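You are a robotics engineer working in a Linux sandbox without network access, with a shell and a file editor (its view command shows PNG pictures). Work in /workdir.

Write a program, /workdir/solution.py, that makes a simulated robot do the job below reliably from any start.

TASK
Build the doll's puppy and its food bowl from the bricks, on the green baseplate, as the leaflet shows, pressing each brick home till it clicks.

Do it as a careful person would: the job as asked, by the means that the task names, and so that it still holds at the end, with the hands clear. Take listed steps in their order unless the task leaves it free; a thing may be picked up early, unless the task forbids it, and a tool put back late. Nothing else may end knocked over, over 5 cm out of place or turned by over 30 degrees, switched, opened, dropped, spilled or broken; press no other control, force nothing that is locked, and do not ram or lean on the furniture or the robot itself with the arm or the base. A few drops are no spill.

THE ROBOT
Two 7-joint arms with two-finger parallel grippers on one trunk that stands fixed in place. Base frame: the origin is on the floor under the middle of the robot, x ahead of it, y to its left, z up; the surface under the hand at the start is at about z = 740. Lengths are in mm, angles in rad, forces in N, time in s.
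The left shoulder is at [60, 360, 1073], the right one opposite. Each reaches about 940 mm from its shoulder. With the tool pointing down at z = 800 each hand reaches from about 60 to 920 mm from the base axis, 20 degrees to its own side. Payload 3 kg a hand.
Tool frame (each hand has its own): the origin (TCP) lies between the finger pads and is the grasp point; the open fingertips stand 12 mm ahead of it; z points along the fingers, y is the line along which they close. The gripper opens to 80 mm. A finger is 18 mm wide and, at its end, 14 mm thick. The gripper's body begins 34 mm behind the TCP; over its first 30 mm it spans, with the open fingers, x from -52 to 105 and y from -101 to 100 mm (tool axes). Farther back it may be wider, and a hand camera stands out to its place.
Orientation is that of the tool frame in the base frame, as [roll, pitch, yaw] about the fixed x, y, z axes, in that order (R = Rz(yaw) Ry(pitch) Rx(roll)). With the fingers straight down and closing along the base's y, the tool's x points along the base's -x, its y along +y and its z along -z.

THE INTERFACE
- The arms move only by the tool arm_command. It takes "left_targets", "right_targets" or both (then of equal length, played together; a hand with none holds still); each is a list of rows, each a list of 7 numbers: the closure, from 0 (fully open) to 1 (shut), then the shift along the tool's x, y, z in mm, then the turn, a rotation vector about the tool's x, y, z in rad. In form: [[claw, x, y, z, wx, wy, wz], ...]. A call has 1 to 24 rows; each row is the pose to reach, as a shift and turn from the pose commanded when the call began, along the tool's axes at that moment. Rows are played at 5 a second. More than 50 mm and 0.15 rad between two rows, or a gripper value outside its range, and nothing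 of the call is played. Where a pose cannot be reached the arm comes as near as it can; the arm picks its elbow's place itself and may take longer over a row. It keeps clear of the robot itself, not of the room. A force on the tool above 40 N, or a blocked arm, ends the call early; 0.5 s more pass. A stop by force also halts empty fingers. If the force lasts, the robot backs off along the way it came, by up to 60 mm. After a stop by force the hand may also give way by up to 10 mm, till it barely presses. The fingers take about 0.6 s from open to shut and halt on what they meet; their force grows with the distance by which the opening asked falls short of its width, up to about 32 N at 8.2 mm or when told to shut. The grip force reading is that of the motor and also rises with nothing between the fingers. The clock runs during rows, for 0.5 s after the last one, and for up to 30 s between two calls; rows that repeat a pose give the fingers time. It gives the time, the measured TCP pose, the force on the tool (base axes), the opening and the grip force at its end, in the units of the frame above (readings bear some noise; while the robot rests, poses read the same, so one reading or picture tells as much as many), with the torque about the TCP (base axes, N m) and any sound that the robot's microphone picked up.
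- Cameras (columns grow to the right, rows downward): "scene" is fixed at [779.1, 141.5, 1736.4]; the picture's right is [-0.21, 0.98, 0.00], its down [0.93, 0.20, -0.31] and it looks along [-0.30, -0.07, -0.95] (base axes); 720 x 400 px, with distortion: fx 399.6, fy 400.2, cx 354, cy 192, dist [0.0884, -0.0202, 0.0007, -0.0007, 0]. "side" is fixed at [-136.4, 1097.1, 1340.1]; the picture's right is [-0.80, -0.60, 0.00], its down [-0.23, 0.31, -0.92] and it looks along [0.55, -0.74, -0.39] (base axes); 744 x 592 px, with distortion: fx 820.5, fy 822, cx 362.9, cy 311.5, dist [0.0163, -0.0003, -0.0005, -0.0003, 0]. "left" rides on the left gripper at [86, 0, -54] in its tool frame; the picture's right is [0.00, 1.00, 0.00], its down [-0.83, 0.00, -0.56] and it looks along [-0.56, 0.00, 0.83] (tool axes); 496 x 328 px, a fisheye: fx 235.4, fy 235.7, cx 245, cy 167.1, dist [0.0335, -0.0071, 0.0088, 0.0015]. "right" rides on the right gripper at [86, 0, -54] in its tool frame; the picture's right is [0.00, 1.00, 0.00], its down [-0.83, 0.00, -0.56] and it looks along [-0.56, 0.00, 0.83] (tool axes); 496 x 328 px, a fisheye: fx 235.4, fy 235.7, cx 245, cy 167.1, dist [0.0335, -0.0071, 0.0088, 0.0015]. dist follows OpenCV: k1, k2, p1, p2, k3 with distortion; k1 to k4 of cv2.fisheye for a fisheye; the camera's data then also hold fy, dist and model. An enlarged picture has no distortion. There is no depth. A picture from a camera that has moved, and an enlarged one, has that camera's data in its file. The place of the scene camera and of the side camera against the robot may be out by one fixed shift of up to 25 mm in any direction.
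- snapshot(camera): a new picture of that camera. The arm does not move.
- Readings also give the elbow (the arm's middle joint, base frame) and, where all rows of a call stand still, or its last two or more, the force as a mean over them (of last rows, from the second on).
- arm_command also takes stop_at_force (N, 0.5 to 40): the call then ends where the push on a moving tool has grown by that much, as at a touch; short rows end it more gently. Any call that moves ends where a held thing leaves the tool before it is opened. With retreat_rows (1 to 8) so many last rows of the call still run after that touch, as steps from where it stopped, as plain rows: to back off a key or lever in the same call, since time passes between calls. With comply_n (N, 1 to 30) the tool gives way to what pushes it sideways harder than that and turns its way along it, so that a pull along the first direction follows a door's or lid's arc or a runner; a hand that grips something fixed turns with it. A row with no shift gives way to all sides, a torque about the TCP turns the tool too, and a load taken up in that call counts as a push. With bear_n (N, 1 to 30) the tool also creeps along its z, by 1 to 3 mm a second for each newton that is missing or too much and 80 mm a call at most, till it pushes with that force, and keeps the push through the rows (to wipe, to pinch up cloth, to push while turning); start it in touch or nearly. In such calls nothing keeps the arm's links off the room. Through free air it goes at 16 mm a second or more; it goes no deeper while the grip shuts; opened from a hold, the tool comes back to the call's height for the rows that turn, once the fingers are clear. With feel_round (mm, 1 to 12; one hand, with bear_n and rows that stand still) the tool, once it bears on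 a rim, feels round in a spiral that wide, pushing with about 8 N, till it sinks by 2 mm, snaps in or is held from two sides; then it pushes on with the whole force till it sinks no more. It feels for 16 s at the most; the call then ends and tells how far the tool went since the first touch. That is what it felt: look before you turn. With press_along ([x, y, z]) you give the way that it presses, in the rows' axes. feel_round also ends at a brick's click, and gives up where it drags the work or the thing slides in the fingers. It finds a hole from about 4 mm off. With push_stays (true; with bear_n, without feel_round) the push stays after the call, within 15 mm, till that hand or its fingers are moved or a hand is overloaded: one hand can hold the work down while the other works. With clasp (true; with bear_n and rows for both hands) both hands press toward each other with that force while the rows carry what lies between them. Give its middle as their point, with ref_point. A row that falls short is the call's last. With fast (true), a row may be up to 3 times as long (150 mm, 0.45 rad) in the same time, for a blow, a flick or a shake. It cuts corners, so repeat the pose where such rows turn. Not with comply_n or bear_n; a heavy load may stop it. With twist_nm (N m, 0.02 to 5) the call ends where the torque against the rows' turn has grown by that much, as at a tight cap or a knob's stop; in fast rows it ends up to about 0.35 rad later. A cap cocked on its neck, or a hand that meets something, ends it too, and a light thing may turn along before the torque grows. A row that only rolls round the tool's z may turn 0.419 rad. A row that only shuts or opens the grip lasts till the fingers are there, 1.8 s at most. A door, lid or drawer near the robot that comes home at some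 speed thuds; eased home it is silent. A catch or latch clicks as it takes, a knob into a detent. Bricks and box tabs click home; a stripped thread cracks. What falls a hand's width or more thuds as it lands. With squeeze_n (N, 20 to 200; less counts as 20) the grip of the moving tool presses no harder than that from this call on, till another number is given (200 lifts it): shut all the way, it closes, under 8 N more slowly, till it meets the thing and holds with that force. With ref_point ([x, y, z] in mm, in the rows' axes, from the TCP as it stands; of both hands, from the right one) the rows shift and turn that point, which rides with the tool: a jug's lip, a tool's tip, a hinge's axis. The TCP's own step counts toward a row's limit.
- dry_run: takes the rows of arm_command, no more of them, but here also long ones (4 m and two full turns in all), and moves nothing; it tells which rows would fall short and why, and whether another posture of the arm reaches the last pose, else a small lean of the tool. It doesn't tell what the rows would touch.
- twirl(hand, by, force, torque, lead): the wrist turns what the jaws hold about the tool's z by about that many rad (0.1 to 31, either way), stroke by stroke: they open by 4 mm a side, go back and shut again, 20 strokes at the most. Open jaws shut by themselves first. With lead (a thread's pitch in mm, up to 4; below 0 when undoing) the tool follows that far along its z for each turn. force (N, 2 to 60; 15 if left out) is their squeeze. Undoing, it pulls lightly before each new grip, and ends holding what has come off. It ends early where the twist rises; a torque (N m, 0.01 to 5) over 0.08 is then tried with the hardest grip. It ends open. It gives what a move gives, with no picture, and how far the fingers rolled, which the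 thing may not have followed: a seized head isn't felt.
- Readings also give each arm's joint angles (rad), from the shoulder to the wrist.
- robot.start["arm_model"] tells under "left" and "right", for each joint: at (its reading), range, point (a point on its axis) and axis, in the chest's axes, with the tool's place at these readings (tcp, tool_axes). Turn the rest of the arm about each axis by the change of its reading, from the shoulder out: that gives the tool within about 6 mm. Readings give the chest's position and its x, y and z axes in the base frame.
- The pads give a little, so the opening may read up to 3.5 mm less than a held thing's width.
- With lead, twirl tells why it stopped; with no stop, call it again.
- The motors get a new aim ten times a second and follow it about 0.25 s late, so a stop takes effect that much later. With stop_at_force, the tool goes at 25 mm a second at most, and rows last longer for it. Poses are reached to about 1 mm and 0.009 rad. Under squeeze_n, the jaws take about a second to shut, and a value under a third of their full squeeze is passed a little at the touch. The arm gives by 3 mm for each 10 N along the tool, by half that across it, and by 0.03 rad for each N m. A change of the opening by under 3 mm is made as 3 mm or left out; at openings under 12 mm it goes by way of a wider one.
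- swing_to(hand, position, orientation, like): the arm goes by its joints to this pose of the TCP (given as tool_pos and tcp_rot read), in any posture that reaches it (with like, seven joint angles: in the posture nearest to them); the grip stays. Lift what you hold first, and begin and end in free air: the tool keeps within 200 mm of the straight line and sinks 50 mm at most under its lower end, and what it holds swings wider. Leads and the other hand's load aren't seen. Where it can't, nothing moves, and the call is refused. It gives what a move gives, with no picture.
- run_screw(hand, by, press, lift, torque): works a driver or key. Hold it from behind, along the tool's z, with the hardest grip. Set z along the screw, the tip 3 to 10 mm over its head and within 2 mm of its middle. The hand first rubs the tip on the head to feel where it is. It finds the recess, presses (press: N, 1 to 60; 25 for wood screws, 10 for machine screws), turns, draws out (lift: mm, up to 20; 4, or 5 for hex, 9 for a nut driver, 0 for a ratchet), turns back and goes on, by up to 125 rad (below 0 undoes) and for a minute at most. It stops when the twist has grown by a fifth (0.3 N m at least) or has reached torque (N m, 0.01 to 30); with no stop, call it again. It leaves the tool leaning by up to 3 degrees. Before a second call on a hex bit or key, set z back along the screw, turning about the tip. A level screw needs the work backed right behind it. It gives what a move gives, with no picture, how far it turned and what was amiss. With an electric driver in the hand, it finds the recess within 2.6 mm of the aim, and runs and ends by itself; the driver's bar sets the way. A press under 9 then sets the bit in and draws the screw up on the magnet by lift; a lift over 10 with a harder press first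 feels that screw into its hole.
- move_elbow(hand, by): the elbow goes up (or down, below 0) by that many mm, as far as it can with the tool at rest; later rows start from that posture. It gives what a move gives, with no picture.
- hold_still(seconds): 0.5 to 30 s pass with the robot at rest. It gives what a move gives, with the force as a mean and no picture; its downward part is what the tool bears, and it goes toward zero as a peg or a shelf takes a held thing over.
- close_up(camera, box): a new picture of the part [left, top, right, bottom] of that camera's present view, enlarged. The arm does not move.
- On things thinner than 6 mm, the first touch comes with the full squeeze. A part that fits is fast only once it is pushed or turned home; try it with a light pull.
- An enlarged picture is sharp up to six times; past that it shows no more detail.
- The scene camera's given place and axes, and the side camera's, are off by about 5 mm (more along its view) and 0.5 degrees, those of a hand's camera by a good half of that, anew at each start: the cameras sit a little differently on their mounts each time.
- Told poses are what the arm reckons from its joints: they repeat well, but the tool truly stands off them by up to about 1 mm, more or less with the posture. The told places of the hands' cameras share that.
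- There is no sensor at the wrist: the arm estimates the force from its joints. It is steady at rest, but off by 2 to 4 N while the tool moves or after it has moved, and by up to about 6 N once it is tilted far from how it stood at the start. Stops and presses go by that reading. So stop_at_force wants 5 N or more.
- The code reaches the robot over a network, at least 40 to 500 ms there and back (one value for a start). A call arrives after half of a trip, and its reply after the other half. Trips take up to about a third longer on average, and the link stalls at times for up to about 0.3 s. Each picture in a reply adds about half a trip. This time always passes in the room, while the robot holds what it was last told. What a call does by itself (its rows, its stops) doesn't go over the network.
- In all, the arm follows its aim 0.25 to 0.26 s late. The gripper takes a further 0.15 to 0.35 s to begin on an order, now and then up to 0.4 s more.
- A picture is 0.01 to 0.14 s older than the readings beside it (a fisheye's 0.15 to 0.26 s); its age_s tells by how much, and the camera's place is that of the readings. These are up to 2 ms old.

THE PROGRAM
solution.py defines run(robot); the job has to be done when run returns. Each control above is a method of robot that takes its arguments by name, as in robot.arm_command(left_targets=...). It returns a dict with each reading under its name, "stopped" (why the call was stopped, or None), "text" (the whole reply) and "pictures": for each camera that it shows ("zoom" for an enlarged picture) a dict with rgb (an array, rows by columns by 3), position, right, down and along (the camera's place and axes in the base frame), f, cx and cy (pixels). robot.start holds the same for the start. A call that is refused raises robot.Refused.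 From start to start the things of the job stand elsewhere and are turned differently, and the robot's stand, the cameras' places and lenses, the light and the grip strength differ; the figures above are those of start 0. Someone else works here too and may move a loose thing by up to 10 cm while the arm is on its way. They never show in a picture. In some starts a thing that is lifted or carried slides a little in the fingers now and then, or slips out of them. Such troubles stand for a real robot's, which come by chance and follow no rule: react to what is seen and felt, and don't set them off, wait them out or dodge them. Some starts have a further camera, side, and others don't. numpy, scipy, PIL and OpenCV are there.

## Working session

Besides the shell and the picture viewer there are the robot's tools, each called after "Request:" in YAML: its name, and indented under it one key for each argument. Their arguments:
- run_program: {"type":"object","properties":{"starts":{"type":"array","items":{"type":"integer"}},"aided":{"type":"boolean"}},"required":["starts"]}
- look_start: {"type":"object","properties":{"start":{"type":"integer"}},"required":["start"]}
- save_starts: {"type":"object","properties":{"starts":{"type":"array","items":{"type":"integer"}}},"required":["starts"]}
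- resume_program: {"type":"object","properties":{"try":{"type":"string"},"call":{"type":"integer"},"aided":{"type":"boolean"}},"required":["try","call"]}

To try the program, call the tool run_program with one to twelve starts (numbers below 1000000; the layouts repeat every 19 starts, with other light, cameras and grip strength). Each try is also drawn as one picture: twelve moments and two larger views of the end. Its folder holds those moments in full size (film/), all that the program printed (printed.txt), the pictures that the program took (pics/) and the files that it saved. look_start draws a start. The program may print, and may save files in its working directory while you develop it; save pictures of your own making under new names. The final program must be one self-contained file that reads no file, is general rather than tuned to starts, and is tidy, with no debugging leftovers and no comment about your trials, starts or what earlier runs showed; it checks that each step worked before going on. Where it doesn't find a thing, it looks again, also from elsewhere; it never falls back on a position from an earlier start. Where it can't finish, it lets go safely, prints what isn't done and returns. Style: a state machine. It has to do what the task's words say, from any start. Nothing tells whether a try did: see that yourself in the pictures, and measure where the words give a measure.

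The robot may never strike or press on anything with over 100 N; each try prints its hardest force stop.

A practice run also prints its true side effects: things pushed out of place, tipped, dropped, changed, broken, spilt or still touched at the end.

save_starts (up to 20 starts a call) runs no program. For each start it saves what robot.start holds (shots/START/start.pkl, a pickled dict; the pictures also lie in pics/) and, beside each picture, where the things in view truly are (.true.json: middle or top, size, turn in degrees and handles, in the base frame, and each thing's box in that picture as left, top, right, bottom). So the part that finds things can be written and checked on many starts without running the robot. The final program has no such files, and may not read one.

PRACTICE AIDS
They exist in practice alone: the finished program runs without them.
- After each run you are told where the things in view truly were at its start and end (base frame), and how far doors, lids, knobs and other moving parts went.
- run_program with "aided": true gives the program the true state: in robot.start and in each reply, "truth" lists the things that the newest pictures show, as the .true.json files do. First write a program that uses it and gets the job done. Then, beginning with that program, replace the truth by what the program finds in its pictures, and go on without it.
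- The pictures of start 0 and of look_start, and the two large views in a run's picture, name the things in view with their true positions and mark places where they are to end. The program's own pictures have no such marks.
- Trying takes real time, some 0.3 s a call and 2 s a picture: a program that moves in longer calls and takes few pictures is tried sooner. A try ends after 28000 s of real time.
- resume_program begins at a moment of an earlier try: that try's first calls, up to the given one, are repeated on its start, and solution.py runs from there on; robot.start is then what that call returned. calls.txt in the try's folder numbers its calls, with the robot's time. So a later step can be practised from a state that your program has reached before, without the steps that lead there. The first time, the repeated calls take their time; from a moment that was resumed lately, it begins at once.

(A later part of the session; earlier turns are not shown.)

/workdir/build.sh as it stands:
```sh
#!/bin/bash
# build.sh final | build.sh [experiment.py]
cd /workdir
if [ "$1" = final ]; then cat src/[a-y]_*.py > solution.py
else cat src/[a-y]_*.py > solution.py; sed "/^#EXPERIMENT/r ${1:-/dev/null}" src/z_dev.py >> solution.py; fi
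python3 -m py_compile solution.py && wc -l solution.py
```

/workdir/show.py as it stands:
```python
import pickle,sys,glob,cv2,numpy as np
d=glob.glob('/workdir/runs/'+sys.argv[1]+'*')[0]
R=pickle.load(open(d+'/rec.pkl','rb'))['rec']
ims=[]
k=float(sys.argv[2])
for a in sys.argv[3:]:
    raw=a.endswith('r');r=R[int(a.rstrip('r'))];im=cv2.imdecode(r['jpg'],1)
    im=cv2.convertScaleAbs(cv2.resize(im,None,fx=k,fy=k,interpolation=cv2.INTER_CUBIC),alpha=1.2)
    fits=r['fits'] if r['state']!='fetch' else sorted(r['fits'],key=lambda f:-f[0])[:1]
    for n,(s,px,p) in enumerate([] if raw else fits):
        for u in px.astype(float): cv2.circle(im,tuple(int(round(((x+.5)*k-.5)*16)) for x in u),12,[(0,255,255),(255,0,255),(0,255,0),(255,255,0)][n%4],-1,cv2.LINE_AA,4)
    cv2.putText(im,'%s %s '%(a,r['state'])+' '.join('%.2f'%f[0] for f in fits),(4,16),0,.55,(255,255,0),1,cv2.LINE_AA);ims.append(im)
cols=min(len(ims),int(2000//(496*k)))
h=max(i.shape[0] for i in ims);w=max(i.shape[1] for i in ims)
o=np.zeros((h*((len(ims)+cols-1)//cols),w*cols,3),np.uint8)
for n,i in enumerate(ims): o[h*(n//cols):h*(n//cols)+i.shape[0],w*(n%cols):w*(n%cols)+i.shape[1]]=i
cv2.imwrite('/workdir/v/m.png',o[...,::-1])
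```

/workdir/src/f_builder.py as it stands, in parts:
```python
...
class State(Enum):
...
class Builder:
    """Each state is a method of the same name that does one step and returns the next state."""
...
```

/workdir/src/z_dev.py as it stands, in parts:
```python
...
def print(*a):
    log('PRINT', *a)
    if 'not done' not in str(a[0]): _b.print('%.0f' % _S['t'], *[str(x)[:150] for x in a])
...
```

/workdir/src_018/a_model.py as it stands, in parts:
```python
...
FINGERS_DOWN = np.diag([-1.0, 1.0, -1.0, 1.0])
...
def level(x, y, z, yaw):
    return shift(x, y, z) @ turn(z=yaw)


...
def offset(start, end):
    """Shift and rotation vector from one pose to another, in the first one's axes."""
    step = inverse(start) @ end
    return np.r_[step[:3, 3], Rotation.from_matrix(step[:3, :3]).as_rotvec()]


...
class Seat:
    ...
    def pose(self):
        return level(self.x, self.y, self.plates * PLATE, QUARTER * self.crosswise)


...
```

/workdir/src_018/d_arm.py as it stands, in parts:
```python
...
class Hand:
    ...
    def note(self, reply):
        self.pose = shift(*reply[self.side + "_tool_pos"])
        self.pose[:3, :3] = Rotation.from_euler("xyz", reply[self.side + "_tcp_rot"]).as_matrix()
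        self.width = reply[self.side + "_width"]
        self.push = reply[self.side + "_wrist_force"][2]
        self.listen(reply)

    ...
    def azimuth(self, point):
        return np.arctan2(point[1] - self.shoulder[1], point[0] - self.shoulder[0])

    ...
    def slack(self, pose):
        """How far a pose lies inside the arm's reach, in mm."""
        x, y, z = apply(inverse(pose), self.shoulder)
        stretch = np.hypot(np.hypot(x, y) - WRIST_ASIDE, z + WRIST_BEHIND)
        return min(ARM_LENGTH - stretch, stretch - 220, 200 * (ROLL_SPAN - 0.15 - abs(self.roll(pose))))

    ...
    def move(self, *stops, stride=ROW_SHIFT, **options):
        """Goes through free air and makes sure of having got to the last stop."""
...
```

Request:
run_program:
  starts: [0]
  aided: true

```text
start 0: the program ran to its end; ended at 254 s after 65 calls; force stops 0; side effects: none; picture: runs/020_start0/film.png
truly, at the start (base frame, mm): green base plate middle [515.0, -1.0, 745.0], turned -92.0 degrees; white two-by-two brick middle [478.0, -201.0, 752.0], turned -103.0 degrees; white two-by-two brick middle [554.0, 225.0, 752.0], turned -82.0 degrees; orange two-by-two brick middle [575.0, 158.0, 752.0], turned 146.0 degrees; orange two-by-two brick middle [628.0, -25.0, 752.0], turned 45.0 degrees; blue two-by-two brick middle [697.0, 10.0, 752.0], turned 172.0 degrees; yellow two-by-two building tile middle [678.0, -105.0, 743.0], turned 102.0 degrees; white two-by-six building plate middle [660.0, 362.0, 745.0], turned -41.0 degrees; orange two-by-four brick middle [568.0, -157.0, 752.0], turned 1.0 degrees; white two-by-two brick middle [426.0, -96.0, 752.0], turned -166.0 degrees; brown two-by-two building tile middle [531.0, 363.0,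 743.0], turned 177.0 degrees; orange two-by-two sloped brick middle [515.0, 283.0, 752.0], turned -138.0 degrees; red two-by-two building plate middle [400.0, 18.0, 745.0], turned -73.0 degrees; white two-by-three brick middle [708.0, 95.0, 752.0], turned -91.0 degrees; orange two-by-four building plate middle [453.0, 204.0, 745.0], turned -159.0 degrees; black one-by-two building tile middle [712.0, 473.0, 743.0], turned 57.0 degrees
truly, at the end (base frame, mm): green base plate middle [515.0, -1.0, 745.0], turned -92.0 degrees; white two-by-two brick middle [478.0, -201.0, 752.0], turned -103.0 degrees; white two-by-two brick middle [554.0, 225.0, 752.0], turned -82.0 degrees; orange two-by-two brick middle [575.0, 158.0, 752.0], turned 146.0 degrees; orange two-by-two brick middle [628.0, -25.0, 752.0], turned 45.0 degrees; blue two-by-two brick middle [697.0, 10.0, 752.0], turned 172.0 degrees; yellow two-by-two building tile middle [678.0, -105.0, 743.0], turned 102.0 degrees; white two-by-six building plate middle [660.0, 362.0, 745.0], turned -41.0 degrees; orange two-by-four brick middle [568.0, -157.0, 752.0], turned 1.0 degrees; white two-by-two brick middle [426.0, -96.0, 752.0], turned -166.0 degrees; brown two-by-two building tile middle [531.0, 363.0, 743.0], turned 177.0 degrees; orange two-by-two sloped brick middle [515.0, 283.0, 752.0], turned -138.0 degrees; red two-by-two building plate middle [400.0, 18.0, 745.0], turned -73.0 degrees; white two-by-three brick middle [708.0, 95.0, 752.0], turned -91.0 degrees; orange two-by-four building plate middle [453.0, 204.0, 745.0], turned -159.0 degrees; black one-by-two building tile middle [712.0, 473.0, 743.0], turned 57.0 degrees
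left rest r350 az0.4 (-0.1 -0.6 -0.3 -0.2) [-0.1  -0.64 -0.29  2.68 -0.19  1.09 -0.25]
pick r496 az0.2 (0.2 0.3 -0.4 0.3) | seat r649 az-0.6 (0.6 0.5 0.0 -0.0) | 
pick r427 az0.1 (0.5 0.2 -0.5 0.3) | seat r649 az-0.6 (1.0 0.6 -0.5 0.3) | rest r349 az0.4 (0.4 -0.8 -0.7 -0.5)
pick r410 az-0.5 (1.5 0.2 -0.9 0.5) | seat r648 az-0.6 (1.3 0.7 -0.8 0.6) | rest r349 az0.4 (2.0 0.8 -2.5 0.5)
pick r616 az-0.4 (1.2 0.8 -0.9 0.8) | seat r649 az-0.6 (0.9 0.5 -0.4 0.2) | 
pick r627 az-0.0 (0.9 0.9 -0.9 0.9) | seat r649 az-0.6 (1.2 0.7 -0.7 0.5) | rest r348 az0.4 (0.5 -0.9 -0.8 -0.6)
pick r391 az0.3 (1.5 -0.4 -2.0 -0.8) | seat r649 az-0.6 (2.8 -1.0 -1.9 -1.0) | rest r348 az0.4 (0.6 -1.0 -0.9 -0.7)
pick r520 az0.0 (2.1 -0.6 -2.2 -0.8) | seat r649 az-0.6 (2.7 -1.2 -1.8 -1.2) | 
pick r354 az-0.3 (1.9 -0.5 -1.8 -1.1) | seat r649 az-0.6 (2.7 -1.1 -1.9 -1.1) | rest r350 az0.4 (0.7 -1.0 -0.9 -0.8)
pick r529 az0.1 (2.0 -0.7 -2.1 -0.9) | seat r649 az-0.6 (2.8 -1.0 -1.9 -1.1) | rest r351 az0.4 (0.8 -1.1 -1.0 -0.9)
swing [ 0.75 -1.15 -0.96  2.61 -0.85  1.48  0.33] [-0.97 -0.71  0.52  2.67  0.36  1.13 -0.72] 3.700000000000003 [ 380.3  499.7 1060. ] None
right rest r349 az-0.4 (-0.1 -0.6 -0.3 -0.2) [-0.14 -0.64 -0.26  2.69 -0.17  1.08 -0.27]
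pick r602 az0.2 (0.2 0.5 -0.0 0.0) | seat r649 az0.6 (0.3 0.5 0.3 -0.2) | 
pick r368 az-0.1 (-0.2 0.1 0.1 -0.0) | seat r649 az0.6 (0.3 0.5 0.3 -0.2) | rest r350 az-0.4 (-0.4 -0.6 -0.0 -0.0)
pick r383 az-0.1 (-0.6 0.1 0.4 -0.1) | seat r649 az0.6 (-0.3 1.0 1.2 -1.0) | rest r349 az-0.4 (-2.6 1.0 2.3 -0.7)
pick r597 az-0.1 (-1.2 1.1 1.2 -1.2) | seat r650 az0.6 (-0.3 0.9 1.1 -0.9) | 
pick r576 az0.8 (-0.3 1.0 1.1 -1.1) | seat r649 az0.6 (-0.4 1.0 1.2 -1.0) | rest r349 az-0.4 (-2.4 1.2 2.2 -0.9)
pick r632 az0.3 (-0.7 1.1 1.1 -1.1) | seat r649 az0.6 (-0.4 1.2 1.4 -1.3) | rest r350 az-0.4 (-2.4 1.1 2.2 -0.8)
pick r544 az-0.2 (-1.4 1.2 1.3 -1.4) | seat r650 az0.6 (-0.4 1.3 1.4 -1.3) | 
pick r359 az0.2 (-1.5 0.9 1.4 -1.4) | seat r649 az0.6 (-0.4 1.2 1.4 -1.2) | rest r350 az-0.4 (-2.3 1.3 2.1 -0.9)
pick r557 az0.3 (-0.9 1.4 1.4 -1.5) | seat r648 az0.6 (-0.5 1.3 1.4 -1.3) | rest r351 az-0.4 (-2.2 1.4 2.1 -1.0)
swing [-2.19  1.42  2.14  2.58 -1.01  1.73  0.47] [-0.96 -0.7   0.51  2.68  0.36  1.13 -0.72] 4.599999999999994 [ 379.7 -500.1 1059.7] None
built 0 troubles 0 real 199
```

```bash
cd /workdir && cat > x3.py <<'E'
def _exp(b):
    rng=np.random.default_rng(1)
    for h in b.hands:
        J=lambda: np.array(_S['last'][h.side+'_joint angles'])
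        def go(p,tag,fix=False):
            try: h.move(p)
            except Trouble as t: tag+='!'
            j=J(); az=h.azimuth(h.pose[:3,3]); o='%s r%.0f az%.1f (%.1f %.1f %.1f)'%(tag,np.linalg.norm(h.pose[:2,3]-h.shoulder[:2]),az,j[0],j[1],j[2])
            if fix and abs(j[2])>0.3:
                t=_S['t'];p0=h.pose
                try:
                    r=b.robot.move_elbow(hand=h.side,by=200);h.note(r);h.aim=h.pose;j=J()
                    o+=' ->(%.1f %.1f %.1f) %.1fs d%.1f %s'%(*j[:3],_S['t']-t,np.linalg.norm(offset(p0,h.pose)[:3]),r['stopped'] or '')
                except b.robot.Refused as e: o+=' refused '+str(e)[:80]
            return o
        _b.print(h.side,go(h.rest,'rest',1))
        for i in range(9):
            while True:
                p=level(rng.uniform(380,700),h.sign*rng.uniform(-50,500),830,rng.uniform(-3,3))@FINGERS_DOWN
                q=level(600,0,900,rng.uniform(-3,3))@FINGERS_DOWN
                if h.slack(p)>10 and h.slack(q)>10: break
            _b.print(go(p,'pick'),'|',go(q,'seat',1),'|',go(h.rest,'rest') if i%3 else '')
        go(h.rest,'rest'); j=J()
        t=_S['t']
        r=b.robot.swing_to(hand=h.side,position=[float(x) for x in h.rest[:3,3]],orientation=[float(x) for x in Rotation.from_matrix(h.rest[:3,:3]).as_euler('xyz')],like=[-0.41,-0.63,0,2.69,0,1.09,-0.41])
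        h.note(r);h.aim=h.pose;_b.print('swing',j,J(),_S['t']-t,h.pose[:3,3],r['stopped'])
    return State.DONE
Builder.calibrate=_exp
E
./build.sh x3.py
```

```text
1651 solution.py
```

Request:
run_program:
  starts: [0]
  aided: true

```text
start 0: the program ran to its end; ended at 259 s after 74 calls; force stops 0; side effects: none; picture: runs/021_start0/film.png
truly, at the start (base frame, mm): green base plate middle [515.0, -1.0, 745.0], turned -92.0 degrees; white two-by-two brick middle [478.0, -201.0, 752.0], turned -103.0 degrees; white two-by-two brick middle [554.0, 225.0, 752.0], turned -82.0 degrees; orange two-by-two brick middle [575.0, 158.0, 752.0], turned 146.0 degrees; orange two-by-two brick middle [628.0, -25.0, 752.0], turned 45.0 degrees; blue two-by-two brick middle [697.0, 10.0, 752.0], turned 172.0 degrees; yellow two-by-two building tile middle [678.0, -105.0, 743.0], turned 102.0 degrees; white two-by-six building plate middle [660.0, 362.0, 745.0], turned -41.0 degrees; orange two-by-four brick middle [568.0, -157.0, 752.0], turned 1.0 degrees; white two-by-two brick middle [426.0, -96.0, 752.0], turned -166.0 degrees; brown two-by-two building tile middle [531.0, 363.0, 743.0], turned 177.0 degrees; orange two-by-two sloped brick middle [515.0, 283.0, 752.0], turned -138.0 degrees; red two-by-two building plate middle [400.0, 18.0, 745.0], turned -73.0 degrees; white two-by-three brick middle [708.0, 95.0, 752.0], turned -91.0 degrees; orange two-by-four building plate middle [453.0, 204.0, 745.0], turned -159.0 degrees; black one-by-two building tile middle [712.0, 473.0, 743.0], turned 57.0 degrees
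truly, at the end (base frame, mm): green base plate middle [515.0, -1.0, 745.0], turned -92.0 degrees; white two-by-two brick middle [478.0, -201.0, 752.0], turned -103.0 degrees; white two-by-two brick middle [554.0, 225.0, 752.0], turned -82.0 degrees; orange two-by-two brick middle [575.0, 158.0, 752.0], turned 146.0 degrees; orange two-by-two brick middle [628.0, -25.0, 752.0], turned 45.0 degrees; blue two-by-two brick middle [697.0, 10.0, 752.0], turned 172.0 degrees; yellow two-by-two building tile middle [678.0, -105.0, 743.0], turned 102.0 degrees; white two-by-six building plate middle [660.0, 362.0, 745.0], turned -41.0 degrees; orange two-by-four brick middle [568.0, -157.0, 752.0], turned 1.0 degrees; white two-by-two brick middle [426.0, -96.0, 752.0], turned -166.0 degrees; brown two-by-two building tile middle [531.0, 363.0, 743.0], turned 177.0 degrees; orange two-by-two sloped brick middle [515.0, 283.0, 752.0], turned -138.0 degrees; red two-by-two building plate middle [400.0, 18.0, 745.0], turned -73.0 degrees; white two-by-three brick middle [708.0, 95.0, 752.0], turned -91.0 degrees; orange two-by-four building plate middle [453.0, 204.0, 745.0], turned -159.0 degrees; black one-by-two building tile middle [712.0, 473.0, 743.0], turned 57.0 degrees
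left rest r350 az0.4 (-0.1 -0.6 -0.3)
pick r496 az0.2 (0.2 0.3 -0.4) | seat r649 az-0.6 (0.6 0.5 0.0) | 
pick r427 az0.1 (0.5 0.2 -0.5) | seat r649 az-0.6 (1.0 0.6 -0.5) ->(0.8 0.5 -0.3) 1.3s d0.3  | rest r347 az0.4 (0.2 -0.7 -0.6)
pick r409 az-0.5 (1.2 0.2 -0.6) | seat r649 az-0.6 (1.1 0.6 -0.6) ->(1.0 0.5 -0.4) 1.2s d1.3  | rest r350 az0.4 (0.3 -0.8 -0.6)
pick r616 az-0.4 (0.8 0.6 -0.4) | seat r649 az-0.6 (0.4 0.5 0.2) | 
pick r628 az-0.0 (0.5 0.7 -0.5) | seat r648 az-0.6 (0.8 0.5 -0.2) | rest r350 az0.4 (0.1 -0.7 -0.5)
pick r392 az0.3 (0.3 0.1 -0.6) | seat r649 az-0.6 (0.6 0.5 0.0) | rest r349 az0.4 (-0.1 -0.6 -0.3)
pick r519 az0.0 (0.1 0.4 -0.1) | seat r649 az-0.6 (-0.1 0.7 0.7) ->(0.2 0.5 0.4) 1.4s d0.7  | 
pick r353 az-0.3 (0.4 0.0 -0.0) | seat r649 az-0.6 (0.3 0.5 0.3) | rest r349 az0.4 (-0.4 -0.6 -0.0)
pick r529 az0.1 (-0.2 0.4 0.1) | seat r649 az-0.6 (0.1 0.6 0.6) ->(0.2 0.5 0.4) 1.2s d0.5  | rest r352 az0.4 (-0.4 -0.6 0.0)
swing [-0.44 -0.61  0.03  2.68  0.02  1.07 -0.44] [-0.44 -0.62  0.03  2.69  0.02  1.07 -0.43] 1.0 [ 379.4  499.9 1060.3] None
right rest r349 az-0.4 (-0.1 -0.6 -0.3)
pick r602 az0.2 (0.2 0.5 -0.0) | seat r650 az0.6 (0.3 0.5 0.3) ->(0.3 0.5 0.3) 1.0s d0.3  | 
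pick r370 az-0.1 (-0.2 0.1 0.1) | seat r649 az0.6 (0.3 0.5 0.3) ->(0.3 0.5 0.3) 1.0s d0.5  | rest r353 az-0.4 (-0.4 -0.6 -0.0)
pick r383 az-0.1 (-0.6 0.1 0.4) | seat r650 az0.6 (-0.3 1.0 1.2) ->(0.3 0.5 0.3) 2.0s d0.5  | rest r350 az-0.4 (-0.5 -0.6 0.1)
pick r597 az-0.1 (-0.2 0.5 0.1) | seat r649 az0.6 (0.7 0.5 -0.1) | 
pick r576 az0.8 (0.7 0.5 0.1) | seat r649 az0.6 (0.4 0.5 0.2) | rest r350 az-0.4 (-0.2 -0.6 -0.2)
pick r632 az0.3 (0.2 0.6 0.1) | seat r648 az0.6 (0.0 0.6 0.7) ->(0.4 0.5 0.2) 1.6s d0.2  | rest r350 az-0.4 (-0.3 -0.6 -0.1)
pick r545 az-0.2 (-0.1 0.4 -0.1) | seat r649 az0.6 (0.5 0.5 0.1) | 
pick r359 az0.2 (0.5 0.0 -0.3) | seat r649 az0.6 (0.6 0.5 0.0) | rest r349 az-0.4 (-0.1 -0.6 -0.3)
pick r557 az0.3 (0.5 0.4 -0.2) | seat r649 az0.6 (0.9 0.5 -0.4) ->(0.6 0.5 -0.1) 1.4s d0.4  | rest r348 az-0.4 (0.0 -0.7 -0.4)
swing [ 0.   -0.67 -0.39  2.68 -0.27  1.1  -0.18] [-0.42 -0.62  0.01  2.69  0.01  1.07 -0.42] 1.7000000000000455 [ 380.1 -499.9 1060.1] None
built 0 troubles 0 real 212
```

```bash
cd /workdir && t(){ grep -n -B$3 -A$4 -m1 "$2" runs/019_start$1/log.txt | cut -c1-185; echo; }; t 12 "passed its limit" 8 24; t 8 "PRINT align" 8 1;  t 14 "PRINT press" 8 14
```

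```text
484- 447.9    JOB left orange sloped brick [628.9 155.5 758.5 | -178.8] seat None spot [441.7 -11.1 740.0 | -90.0] cost 38 grip 0 w 32 open 47 slack 145
485- 447.9 FETCH (real 754 call 384)
486- 452.4    cmd r 17  [381.7, -500.1, 1061.1] F [-0.6, 1.1, -0.4] w 38.7
487- 457.8    cmd l 24  [601.5, 194.0, 830.2] F [0.5, 1.3, 0.2] w 46.7
488- 459.6    cmd l 6  [630.0, 155.9, 796.3] F [-0.2, 1.3, 0.6] w 46.7
489- 459.6    seen pic 141 orange sloped brick 0.65 [629.6 155.0 740.0 | -89.6] expected [628.9 155.5 740.0 | -88.8]
490- 461.0    cmd l 2  [629.8, 154.7, 782.1] F [1.1, 0.3, 0.4] w 46.7
491- 462.8    cmd l 2 {'stop_at_force': 10} [629.2, 155.3, 759.0] F [0.0, 0.7, 0.9] w 46.7
492: 464.6    cmd l 1  [629.1, 154.5, 767.4] F [2.4, 0.0, 4.9] w 22.6 stopped in row 1 (left hand): the force on the tool passed its limit at 40 N (the readings are from after the stop)
493- 464.6 PRINT fetch: the left hand was stopped in row 1 (left hand): the force on the tool passed its limit at 40 N (the readings are from after the stop); the commanded pose is now 
494- 464.6 RECOVER (real 770 call 392)
495- 467.3    cmd l 1  [629.1, 154.4, 768.2] F [-0.1, -0.2, 1.4] w 46.7
496- 468.3    cmd l 2  [628.8, 155.6, 800.6] F [0.2, 0.0, -0.6] w 46.7
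497- 473.7    cmd l 24  [597.9, 68.1, 1003.5] F [1.7, 1.1, 0.2] w 46.7
498- 475.7    cmd l 7  [589.5, 44.5, 1058.7] F [0.6, 0.2, -0.6] w 46.7
499- 475.7    stock [532.4 96.9 740.0 | -96.4] missing [] 10
500- 475.7 CHOOSE (real 785 call 401)
501- 475.7    JOB left orange sloped brick [639.8 145.1 758.5 | -178.9] seat None spot [421.7 -91.1 740.0 | -0.0] cost 50 grip 11 w 32 open 47 slack 146
502- 475.7 FETCH (real 785 call 401)
503- 482.7    cmd l 24  [632.6, 130.2, 838.5] F [2.0, -1.1, 0.3] w 46.7
504- 484.7    cmd l 7  [640.3, 144.6, 796.0] F [0.4, 1.2, 0.7] w 46.7
505- 484.7    seen pic 147 orange sloped brick 0.66 [630.4 144.0 740.0 | -89.7] expected [628.8 144.9 740.0 | -88.9]
506- 486.1    cmd l 2  [641.5, 143.8, 782.4] F [0.9, -0.2, 0.9] w 46.7
507- 487.8    cmd l 2 {'stop_at_force': 10} [641.1, 144.6, 758.3] F [0.7, 1.3, 0.7] w 46.7
508- 489.7    cmd l 1  [641.1, 144.6, 758.4] F [0.8, 1.3, 0.9] w 30.7
509- 489.7    TAKEN [ 1.18  0.   -1.46  0.    1.95 -0.  ] z 1.36
510- 489.7 SET_DOWN (real 799 call 408)
511- 494.3    cmd l 24  [480.7, -19.2, 851.8] F [-0.2, 0.1, 0.8] w 0.0 stopped in row 21 (left hand): the held thing left the tool; the commanded pose is now the measured one
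512- 494.3 PRINT set_down: the left hand was stopped in row 21 (left hand): the held thing left the tool; the commanded pose is now the measured one
513- 494.3 RECOVER (real 805 call 409)
514- 496.6    cmd l 1  [480.7, -19.3, 851.8] F [-0.2, 0.8, 0.5] w 46.6
515- 497.5    cmd l 2  [480.9, -18.9, 886.9] F [0.1, 1.0, 0.9] w 46.6
516- 501.5    cmd l 17  [360.6, 91.4, 1060.0] F [1.9, 0.1, 1.2] w 46.6

446- 393.6    cmd r 19  [686.0, 175.2, 854.8] F [0.5, 1.3, 0.5] w 30.7
447- 393.6    sight err [ 0.1  -0.41 28.5  -0.63 -4.91  0.47] held [-0.39 -0.03  0.66  0.34  2.13 -0.57] gap 28.2 seat [-0.16  0.03  0.36  1.2   2.16  1.07] pic 133:0.67 134:0.64 134:0.
448- 393.6 ALIGN (real 664 call 354)
449- 394.9    cmd r 2 {'stop_at_force': 8} [683.7, 175.9, 851.3] F [0.6, 2.7, 0.6] w 30.7
450- 394.9    sight err [-2.94  0.25 25.15  0.12 -4.1  -0.27] held [-0.39 -0.04  0.66  0.23  1.37 -0.3 ] gap 30.7 seat [-0.83  0.22  0.22  1.85  1.21  1.1 ] pic 135:0.63 135:0.71
451- 396.3    cmd r 3 {'stop_at_force': 8} [684.4, 176.0, 836.4] F [2.1, 0.6, -0.8] w 30.7
452- 396.3    sight err [-1.59  0.45 10.46 -5.96  4.6   0.01] held [-0.38  0.    0.66  0.33  0.75 -0.32] gap 13.0 seat [-0.05  0.36  0.01  0.57  2.29  0.08] pic 136:0.70 136:0.72
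453- 397.5    cmd r 2 {'stop_at_force': 8} [684.4, 176.1, 831.2] F [2.8, 0.5, 1.8] w 30.7 stopped in row 2 (right hand): the force on the tool changed by as much as was asked; the comma
454: 397.5 PRINT align: the right hand was stopped in row 2 (right hand): the force on the tool changed by as much as was asked; the commanded pose now lies on the row's line, as far al
455- 397.5 RECOVER (real 670 call 359)

267- 232.7    SUNK 2.5 [ 0.02 -0.46  3.13 -2.53 -0.89  2.67] clicks 0 F 1.0 gap 3.1 
268- 232.7    sight err [-0.15 -0.48  3.09 -2.55  0.14  3.22] held [ 0.07  0.38  0.09 -4.57 -0.67 -0.71] gap 3.2 seat [ 0.12  0.08  0.11 -0.44  0.29 -0.25] pic 93:0.86 93:0.35
269- 234.1    cmd r 4  [507.7, -3.2, 778.3] F [-1.5, 0.9, 0.5] w 30.8
270- 234.1    SUNK 4.0 [-0.04 -0.57 -1.01 -2.55  0.14  3.22] clicks 0 F 0.5 gap -1.0 
271- 235.5    cmd r 4  [507.1, -3.8, 774.0] F [0.1, 0.0, 0.2] w 30.8
272- 235.5    SUNK 4.0 [-0.61 -1.2  -5.31 -2.55  0.14  3.22] clicks 0 F 0.2 gap -4.9 
273- 236.4    cmd r 2  [507.2, -3.8, 774.1] F [0.3, -0.2, 0.1] w 30.8
274- 236.4    SUNK 0.0 [-0.51 -1.19 -5.21 -2.55  0.14  3.22] clicks 0 F 0.1 gap -4.9 
275: 236.4 PRINT press: the puppy is not where it was pic 94:0.87 94:0.25
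276- 236.4 RECOVER (real 455 call 228)
277- 238.5    cmd r 2  [507.3, -3.3, 808.9] F [0.2, 0.3, 0.5] w 30.8
278- 243.9    cmd r 24  [412.1, 83.5, 1010.6] F [-1.1, 1.8, 0.4] w 30.8
279- 245.8    cmd r 7  [387.7, 106.5, 1060.6] F [0.3, 2.9, -0.6] w 30.8
280- 245.8    stock [545.1 91.1 740.0 | 87.0] missing ['yellow 2x2 tile'] 14
281- 245.8 APPROACH (real 474 call 236)
282- 249.4    cmd r 9  [581.0, 151.2, 816.3] F [-0.6, 0.9, 0.4] w 30.8
283- 249.4    sight err [-0.46  2.23 36.77 -2.92 -3.81 -6.59] held [ 0.07  0.41  0.   -5.2  -0.72 -0.96] gap 37.3 seat [ 0.69  0.35  0.24 -0.    0.62  1.59] pic 99:0.74 100:0.89 100:0.7
284- 249.4 ALIGN (real 483 call 239)
285- 251.0    cmd r 3 {'stop_at_force': 8} [580.6, 153.1, 805.2] F [0.4, -0.6, 0.0] w 30.8
286- 251.0    sight err [ 0.33  0.35 25.36  4.69  1.26  2.47] held [ 0.06  0.45 -0.03 -6.4  -0.2  -0.21] gap 25.0 seat [ 0.58  0.06  0.51 -0.13  0.7   2.33] pic 101:0.87 101:0.74
287- 252.4    cmd r 3 {'stop_at_force': 8} [580.4, 153.1, 789.9] F [-0.7, 0.0, 0.3] w 30.8
288- 252.4    sight err [ 0.26  0.37 10.08  5.89  5.06  3.79] held [  0.06   0.4   -0.   -10.     0.71   0.17] gap 9.8 seat [0.58 0.27 0.52 0.07 0.42 1.4 ] pic 102:0.87 102:0.75
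289- 253.5    cmd r 2 {'stop_at_force': 8} [580.3, 153.7, 785.2] F [-1.1, 0.3, -0.9] w 30.8
```

```bash
cd /workdir && grep -n "stock\|JOB" runs/019_start14/log.txt | sed -n 1,12p | cut -c1-150; sed -n 250,256p runs/019_start14/log.txt | cut -c1-220; grep JOB runs/019_start12/log.txt | sed -n 10,13p | cut -c1-150; python3 show.py 019_start12 0.8 141 142 147 148; cp v/m.png v/a.png;  python3 show.py 019_start14 0.8 88 89 93 99; python3 -c "
import cv2,numpy as np
cv2.imwrite('v/m.png',np.vstack([cv2.imread('v/a.png'),cv2.imread('v/m.png')]))"
```

```text
15:  22.2    stock [545.9 90.0 740.0 | 87.0] missing [] 20
17:  22.2    JOB right white 2x2 brick [429.3 -278.2 758.5 | 68.4] seat 0 spot False cost 38 grip 0 w 32 open 47 slack 89
61:  66.6    JOB right white 2x2 brick [474.6 -192.4 758.5 | 12.0] seat 1 spot False cost 39 grip 0 w 32 open 47 slack 155
99:  94.6    JOB right orange 2x2 brick [524.8 -151.7 758.5 | 88.3] seat 2 spot False cost 39 grip 0 w 32 open 47 slack 215
153: 128.7    JOB right orange 2x2 brick [537.9 -249.9 758.5 | 86.6] seat 3 spot False cost 42 grip 0 w 32 open 47 slack 197
190: 157.0    JOB left blue 2x2 brick [492.9 296.5 758.5 | -36.5] seat 4 spot False cost 35 grip 0 w 32 open 47 slack 146
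229: 190.7    JOB right yellow 2x2 tile [450.3 -72.7 753.7 | 109.8] seat 5 spot False cost 36 grip 0 w 32 open 47 slack 192
239: 207.8    stock [544.3 58.5 740.0 | -93.1] missing [] 15
241: 207.8    JOB right yellow 2x2 tile [379.3 -105.6 753.7 | 35.9] seat 5 spot False cost 35 grip 0 w 32 open 47 slack 119
280: 245.8    stock [545.1 91.1 740.0 | 87.0] missing ['yellow 2x2 tile'] 14
316: 270.6    JOB left white 2x6 plate [698.8 333.8 753.7 | 17.0] seat 6 spot False cost 48 grip 0 w 32 open 47 slack 156
354: 304.1    JOB right orange 2x4 brick [388.5 -22.2 758.5 | 99.9] seat 7 spot False cost 35 grip 0 w 32 open 47 slack 178
 222.6    cmd r 24  [507.7, -3.7, 817.0] F [-1.0, -0.6, -0.2] w 30.8
 222.6    sight err [ 0.11 -0.94 37.58 -1.86  1.2  -5.35] held [ 0.05  0.35  0.1  -5.52 -1.5  -1.08] gap 37.4 seat [ 0.23 -0.06  0.22  0.68 -0.23 -3.05] pic 88:0.56 89:0.90 89:0.39
 222.6 ALIGN (real 428 call 211)
 224.1    cmd r 3 {'stop_at_force': 8} [507.9, -2.8, 804.8] F [-0.3, 1.6, 1.1] w 30.8
 224.1    sight err [-0.05 -0.1  25.42 -1.92  1.35 -4.25] held [ 0.03  0.35  0.09 -5.88 -1.59 -1.2 ] gap 25.5 seat [ 0.14  0.25  0.18  0.47 -0.26 -0.27] pic 90:0.91 90:0.43
 225.6    cmd r 3 {'stop_at_force': 8} [507.6, -2.0, 789.6] F [0.1, 0.7, 0.0] w 30.8
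 225.6    sight err [ 0.03  0.6  10.12  2.81 -9.01  2.73] held [ 0.05  0.39  0.09 -3.25 -0.82 -0.78] gap 10.1 seat [ 0.01 -0.03  0.28 -0.25 -0.05  0.19] pic 91:0.88 91:0.43
 379.6    JOB left brown 2x2 tile [427.7 218.4 753.7 | -44.8] seat 9 spot False cost 32 grip 0 w 32 open 47 slack 106
 416.2    JOB right red 2x2 plate [500.4 -143.8 753.7 | 49.1] seat 10 spot False cost 38 grip 0 w 32 open 47 slack 198
 447.9    JOB left orange sloped brick [628.9 155.5 758.5 | -178.8] seat None spot [441.7 -11.1 740.0 | -90.0] cost 38 grip 0 w 32 open 47 slack 145
 475.7    JOB left orange sloped brick [639.8 145.1 758.5 | -178.9] seat None spot [421.7 -91.1 740.0 | -0.0] cost 50 grip 11 w 32 open 47 slack 146
```

View /workdir/v/m.png

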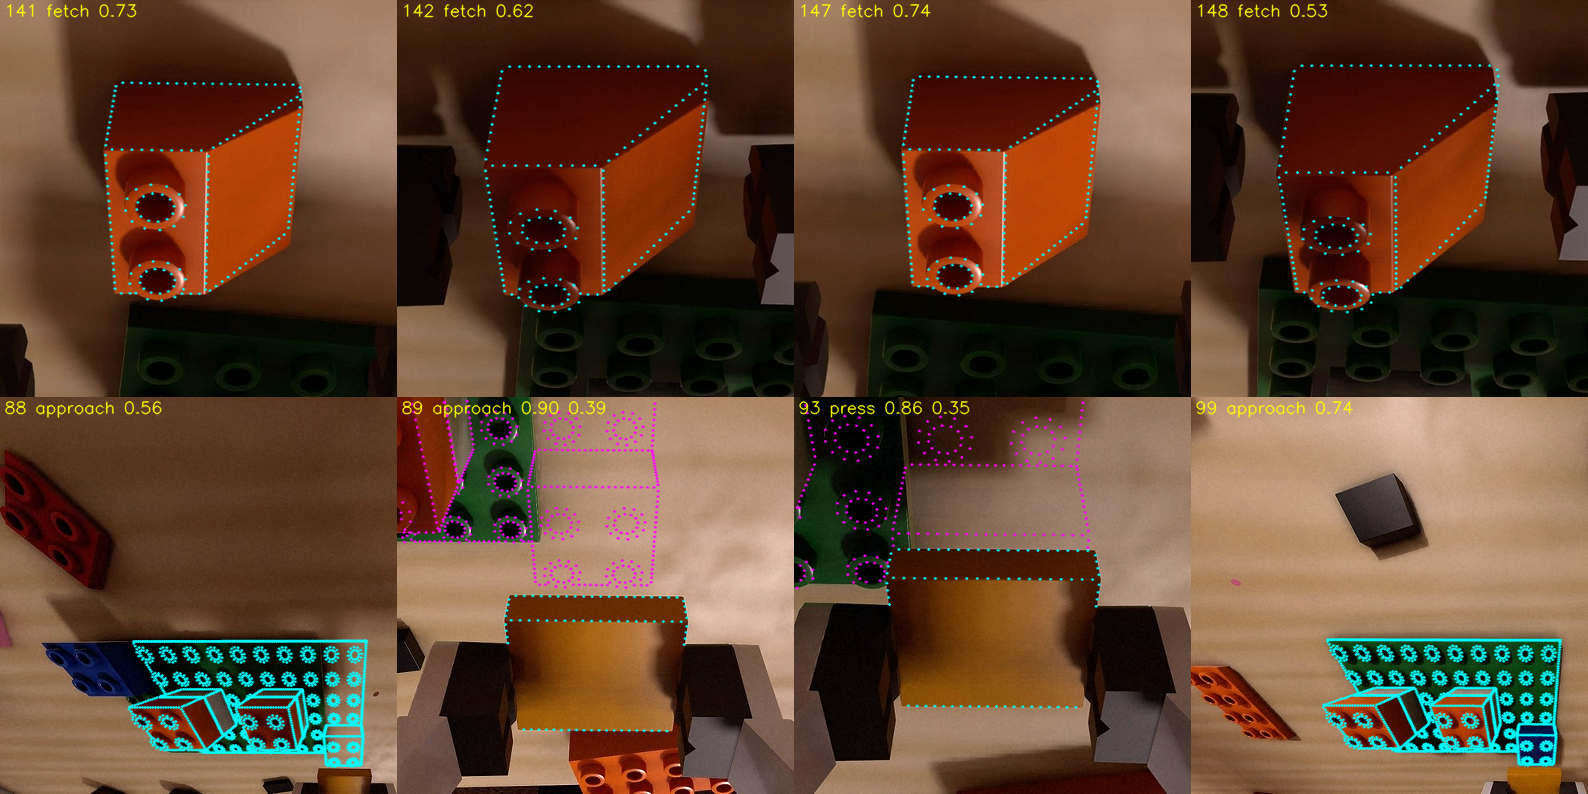

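```bash
cd /workdir && for f in runs/019_start*/log.txt; do grep -H -B30 "cmd.*held thing left" $f | grep "JOB\|cmd.*held thing left" | cut -c9-135 | sed 's/log.txt.//'; done; grep -H SLID runs/019_start*/log.txt | cut -c9-140| sed 's/log.txt.//';  t(){ grep -n -B$3 -A$4 -m1 "$2" runs/019_start$1/log.txt | cut -c1-200; echo; }; t 13 "PRINT fetch" 5 8; t 6 "set_down: the left hand fell" 12 3
```

```text
_start12/ 447.9    JOB left orange sloped brick [628.9 155.5 758.5 | -178.8] seat None spot [441.7 -11.1 740.0 | -90.0]
_start12/ 475.7    JOB left orange sloped brick [639.8 145.1 758.5 | -178.9] seat None spot [421.7 -91.1 740.0 | -0.0] 
_start12/ 494.3    cmd l 24  [480.7, -19.2, 851.8] F [-0.2, 0.1, 0.8] w 0.0 stopped in row 21 (left hand): the held thi
_start13/ 371.0    JOB left brown 2x2 tile [569.3 404.1 753.7 | -67.0] seat 9 spot False cost 42 grip 0 w 32 open 47 sl
_start13/ 392.7    cmd l 24  [619.6, 192.3, 838.2] F [-0.7, -0.2, -0.1] w 0.0 stopped in row 21 (left hand): the held t
_start5/ 262.8    JOB right yellow 2x2 tile [693.8 -306.9 753.7 | -27.2] seat 5 spot False cost 47 grip 0 w 32 open 47 
_start5/ 285.1    cmd r 24  [639.1, -246.9, 807.2] F [-1.2, -0.2, 0.9] w 0.0 stopped in row 14 (right hand): the held t
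_start6/ 428.3    JOB left orange sloped brick [658.6 61.5 758.5 | -130.2] seat None spot [441.1 -5.4 740.0 | -135.0] c
_start6/ 437.9    cmd l 24  [659.6, 61.4, 843.6] F [0.9, 2.5, 0.4] w 0.0 stopped in row 3 (left hand): the held thing l
_start7/ 689.5    JOB left brown 1x2 brick [536.5 439.6 758.5 | 21.4] seat 17 spot False cost 50 grip 4 w 32 open 47 sl
_start7/ 710.1    cmd l 24  [595.6, 311.8, 884.4] F [0.5, 0.7, 1.5] w 0.0 heard: thud stopped in row 16 (left hand): th
_start8/ 470.7    JOB left white 2x3 brick [613.2 31.2 758.5 | -160.6] seat 12 spot False cost 44 grip 0 w 32 open 47 s
_start8/ 483.1    cmd l 24  [621.3, 47.6, 832.2] F [0.6, -0.2, -0.8] w 0.0 stopped in row 6 (left hand): the held thing
_start8/ 728.6    JOB left pink 2x2 plate [488.8 275.0 753.7 | -36.7] seat 19 spot False cost 36 grip 0 w 32 open 47 sl
_start8/ 738.6    cmd l 14  [561.1, 237.9, 873.5] F [0.1, -0.1, -2.3] w 0.0 heard: thud stopped in row 8 (left hand): t
_start10/ 158.6    SLID [-0.67  0.11  2.72  1.34 -1.89 -0.73] w 30.6 pic 98:0.74 99:0.18 99:0.76
_start10/ 367.6    SLID [ 0.76  0.02  1.13 -1.31  1.47  1.08] w 30.6 pic 174:0.72 175:0.35 175:0.74
_start10/ 407.5    SLID [-0.06  0.01  3.94 -0.23 20.52 -0.52] w 30.6 pic 184:0.55 185:0.22 185:0.64
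_start10/ 714.5    SLID [-1.73  0.03 -0.12 -0.28  9.56 -0.39] w 30.6 pic 291:0.53 292:0.31 292:0.77
_start11/ 658.7    SLID [ -2.62   0.02   0.34   0.15 198.18  -0.06] w 30.8 pic 175:0.44 175:0.55
_start11/ 665.0    SLID [  -3.49    0.08    5.5     0.08 -287.34   -0.17] w 30.8 pic 176:0.39 176:0.59
_start13/ 280.7    SLID [ 0.97 -0.07  0.05 -0.17  0.95 -4.17] w 30.8 pic 93:0.77 94:0.57 94:0.72
_start13/ 354.4    SLID [-1.93 -0.01  0.87 -1.17  9.02  0.04] w 31.0 pic 112:0.72 113:0.56 113:0.76
_start15/ 341.5    SLID [  0.74   0.11  -0.96  11.   -47.04  -2.79] w 30.9 pic 99:0.45 99:0.75
_start2/ 705.5    SLID [ -4.27  -0.07   3.38  -0.1  -58.41   0.13] w 31.0 pic 217:0.52 217:0.65
_start5/ 346.5    SLID [ 0.15  0.05  7.57 -2.79  6.89 -5.28] w 24.5 pic 99:0.69 100:0.19 100:0.66
_start5/ 700.6    SLID [ -3.13   0.08   0.64  -0.44 199.73   0.25] w 31.0 pic 188:0.47 188:0.57
_start5/ 706.5    SLID [   1.43    0.07    1.43   -0.08 -227.63   -0.2 ] w 31.0 pic 189:0.36 189:0.63
_start5/ 832.2    SLID [-1.94  0.15  0.61  0.5  -2.88 -0.01] w 31.0 pic 218:0.50 218:0.64
_start5/ 866.7    SLID [-0.29  0.04  1.94 -1.34 -0.98  0.84] w 30.7 pic 223:0.68 224:0.29 224:0.79
_start6/ 385.5    SLID [-1.54  0.04  0.49 -1.45 -1.34  1.26] w 30.8 pic 132:0.56 132:0.68
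_start7/ 352.7    SLID [-0.69 -0.01  3.76  1.2   4.41 -1.12] w 30.7 pic 113:0.57 114:0.17 114:0.65
_start8/  75.4    SLID [-0.12  0.05  2.25  0.19 -1.18 -0.55] w 30.7 pic 40:0.74 41:0.14 41:0.75
_start8/ 414.2    SLID [-1.61 -0.02  0.85 -0.85  4.54  0.94] w 30.7 pic 141:0.64 142:0.59 142:0.69
_start8/ 670.7    SLID [-3.4  -0.03  1.56 -0.91 16.24  0.47] w 31.0 pic 219:0.72 220:0.53 220:0.69
_start9/ 256.8    SLID [  1.82   0.04  -0.33   1.58 -25.93  -1.24] w 30.7 pic 80:0.64 81:0.36 81:0.80
894- 799.9    cmd r 17  [380.9, -499.8, 1059.1] F [1.6, 0.6, 0.1] w 70.8
895- 804.6    cmd l 17  [821.8, 315.8, 791.5] F [-1.1, 1.1, -0.7] w 47.1
896- 804.6    seen pic 235 pink 2x2 plate 0.82 [822.2 316.6 740.0 | 3.9] expected [822.8 315.6 740.0 | 4.0]
897- 805.8    cmd l 2  [821.8, 316.2, 777.2] F [-1.4, -0.5, -2.4] w 47.1
898- 807.5    cmd l 2 {'stop_at_force': 10} [821.9, 316.2, 753.9] F [-0.3, -0.7, 0.2] w 47.1
899: 807.5 PRINT fetch: the pink 2x2 plate is not between the fingers
900- 807.5 RECOVER (real 1355 call 681)
901- 809.7    cmd l 1  [821.8, 316.1, 753.8] F [-0.4, -0.7, 0.2] w 54.1
902- 810.8    cmd l 2  [821.6, 315.9, 789.1] F [0.3, -1.2, -0.1] w 54.1
903- 814.6    cmd l 16  [702.0, 425.4, 1060.0] F [-0.6, 0.2, -1.3] w 54.1
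904- 814.6    stock [629.8 84.1 740.0 | -134.5] missing [] 1
905- 814.6 CHOOSE (real 1363 call 689)
906- 814.6    JOB left pink 2x2 plate [823.8 315.6 753.7 | -86.4] seat 19 spot False cost 210 grip 0 w 32 open 47 slack 33
907- 814.6 FETCH (real 1363 call 689)

628- 572.7 FETCH (real 926 call 490)
629- 578.0    cmd r 18  [378.2, -500.0, 1059.3] F [-2.5, 1.0, -1.0] w 71.0
630- 581.8    cmd l 16  [551.2, 180.5, 791.9] F [-2.2, 1.6, -0.3] w 31.1
631- 581.8    seen pic 185 black 1x2 tile 0.67 [551.5 180.3 740.0 | 109.3] expected [550.8 180.4 740.0 | 109.2]
632- 583.0    cmd l 2  [551.8, 180.6, 778.0] F [-1.0, 3.0, -0.4] w 31.1
633- 584.8    cmd l 2 {'stop_at_force': 10} [551.1, 180.8, 753.3] F [0.3, 2.5, 0.0] w 31.1
634- 586.1    cmd l 1  [551.1, 180.8, 753.4] F [0.3, 2.5, 0.1] w 15.1
635- 586.1    TAKEN [-0.28  0.   -0.95  0.    0.18  0.  ] z 0.65
636- 586.1 SET_DOWN (real 938 call 497)
637- 591.5    cmd l 24  [462.8, 16.0, 876.5] F [1.3, 5.0, 2.6] w 14.9
638- 593.5    cmd l 10  [441.6, -22.6, 874.9] F [-0.5, 3.4, -0.5] w 14.9 left hand out of reach, approached as far as the arm can: row 7 (row 7: joint 1, 7 at its end (1 is at the shoulder); short by 
639- 594.3    cmd l 4 {'stop_at_force': 10} [441.3, -21.7, 872.0] F [1.4, 4.1, 0.4] w 14.9 left hand out of reach, approached as far as the arm can: row 1 (row 1: joint 1, 7 at its end (1 is at the sh
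640: 594.3 PRINT set_down: the left hand fell short
641- 594.3 RECOVER (real 948 call 500)
642- 596.5    cmd l 2  [441.2, -21.5, 906.8] F [-1.4, 3.0, 0.9] w 14.9
643- 598.6    cmd l 8  [351.5, -20.9, 1059.9] F [0.6, 3.4, 1.2] w 14.9
```

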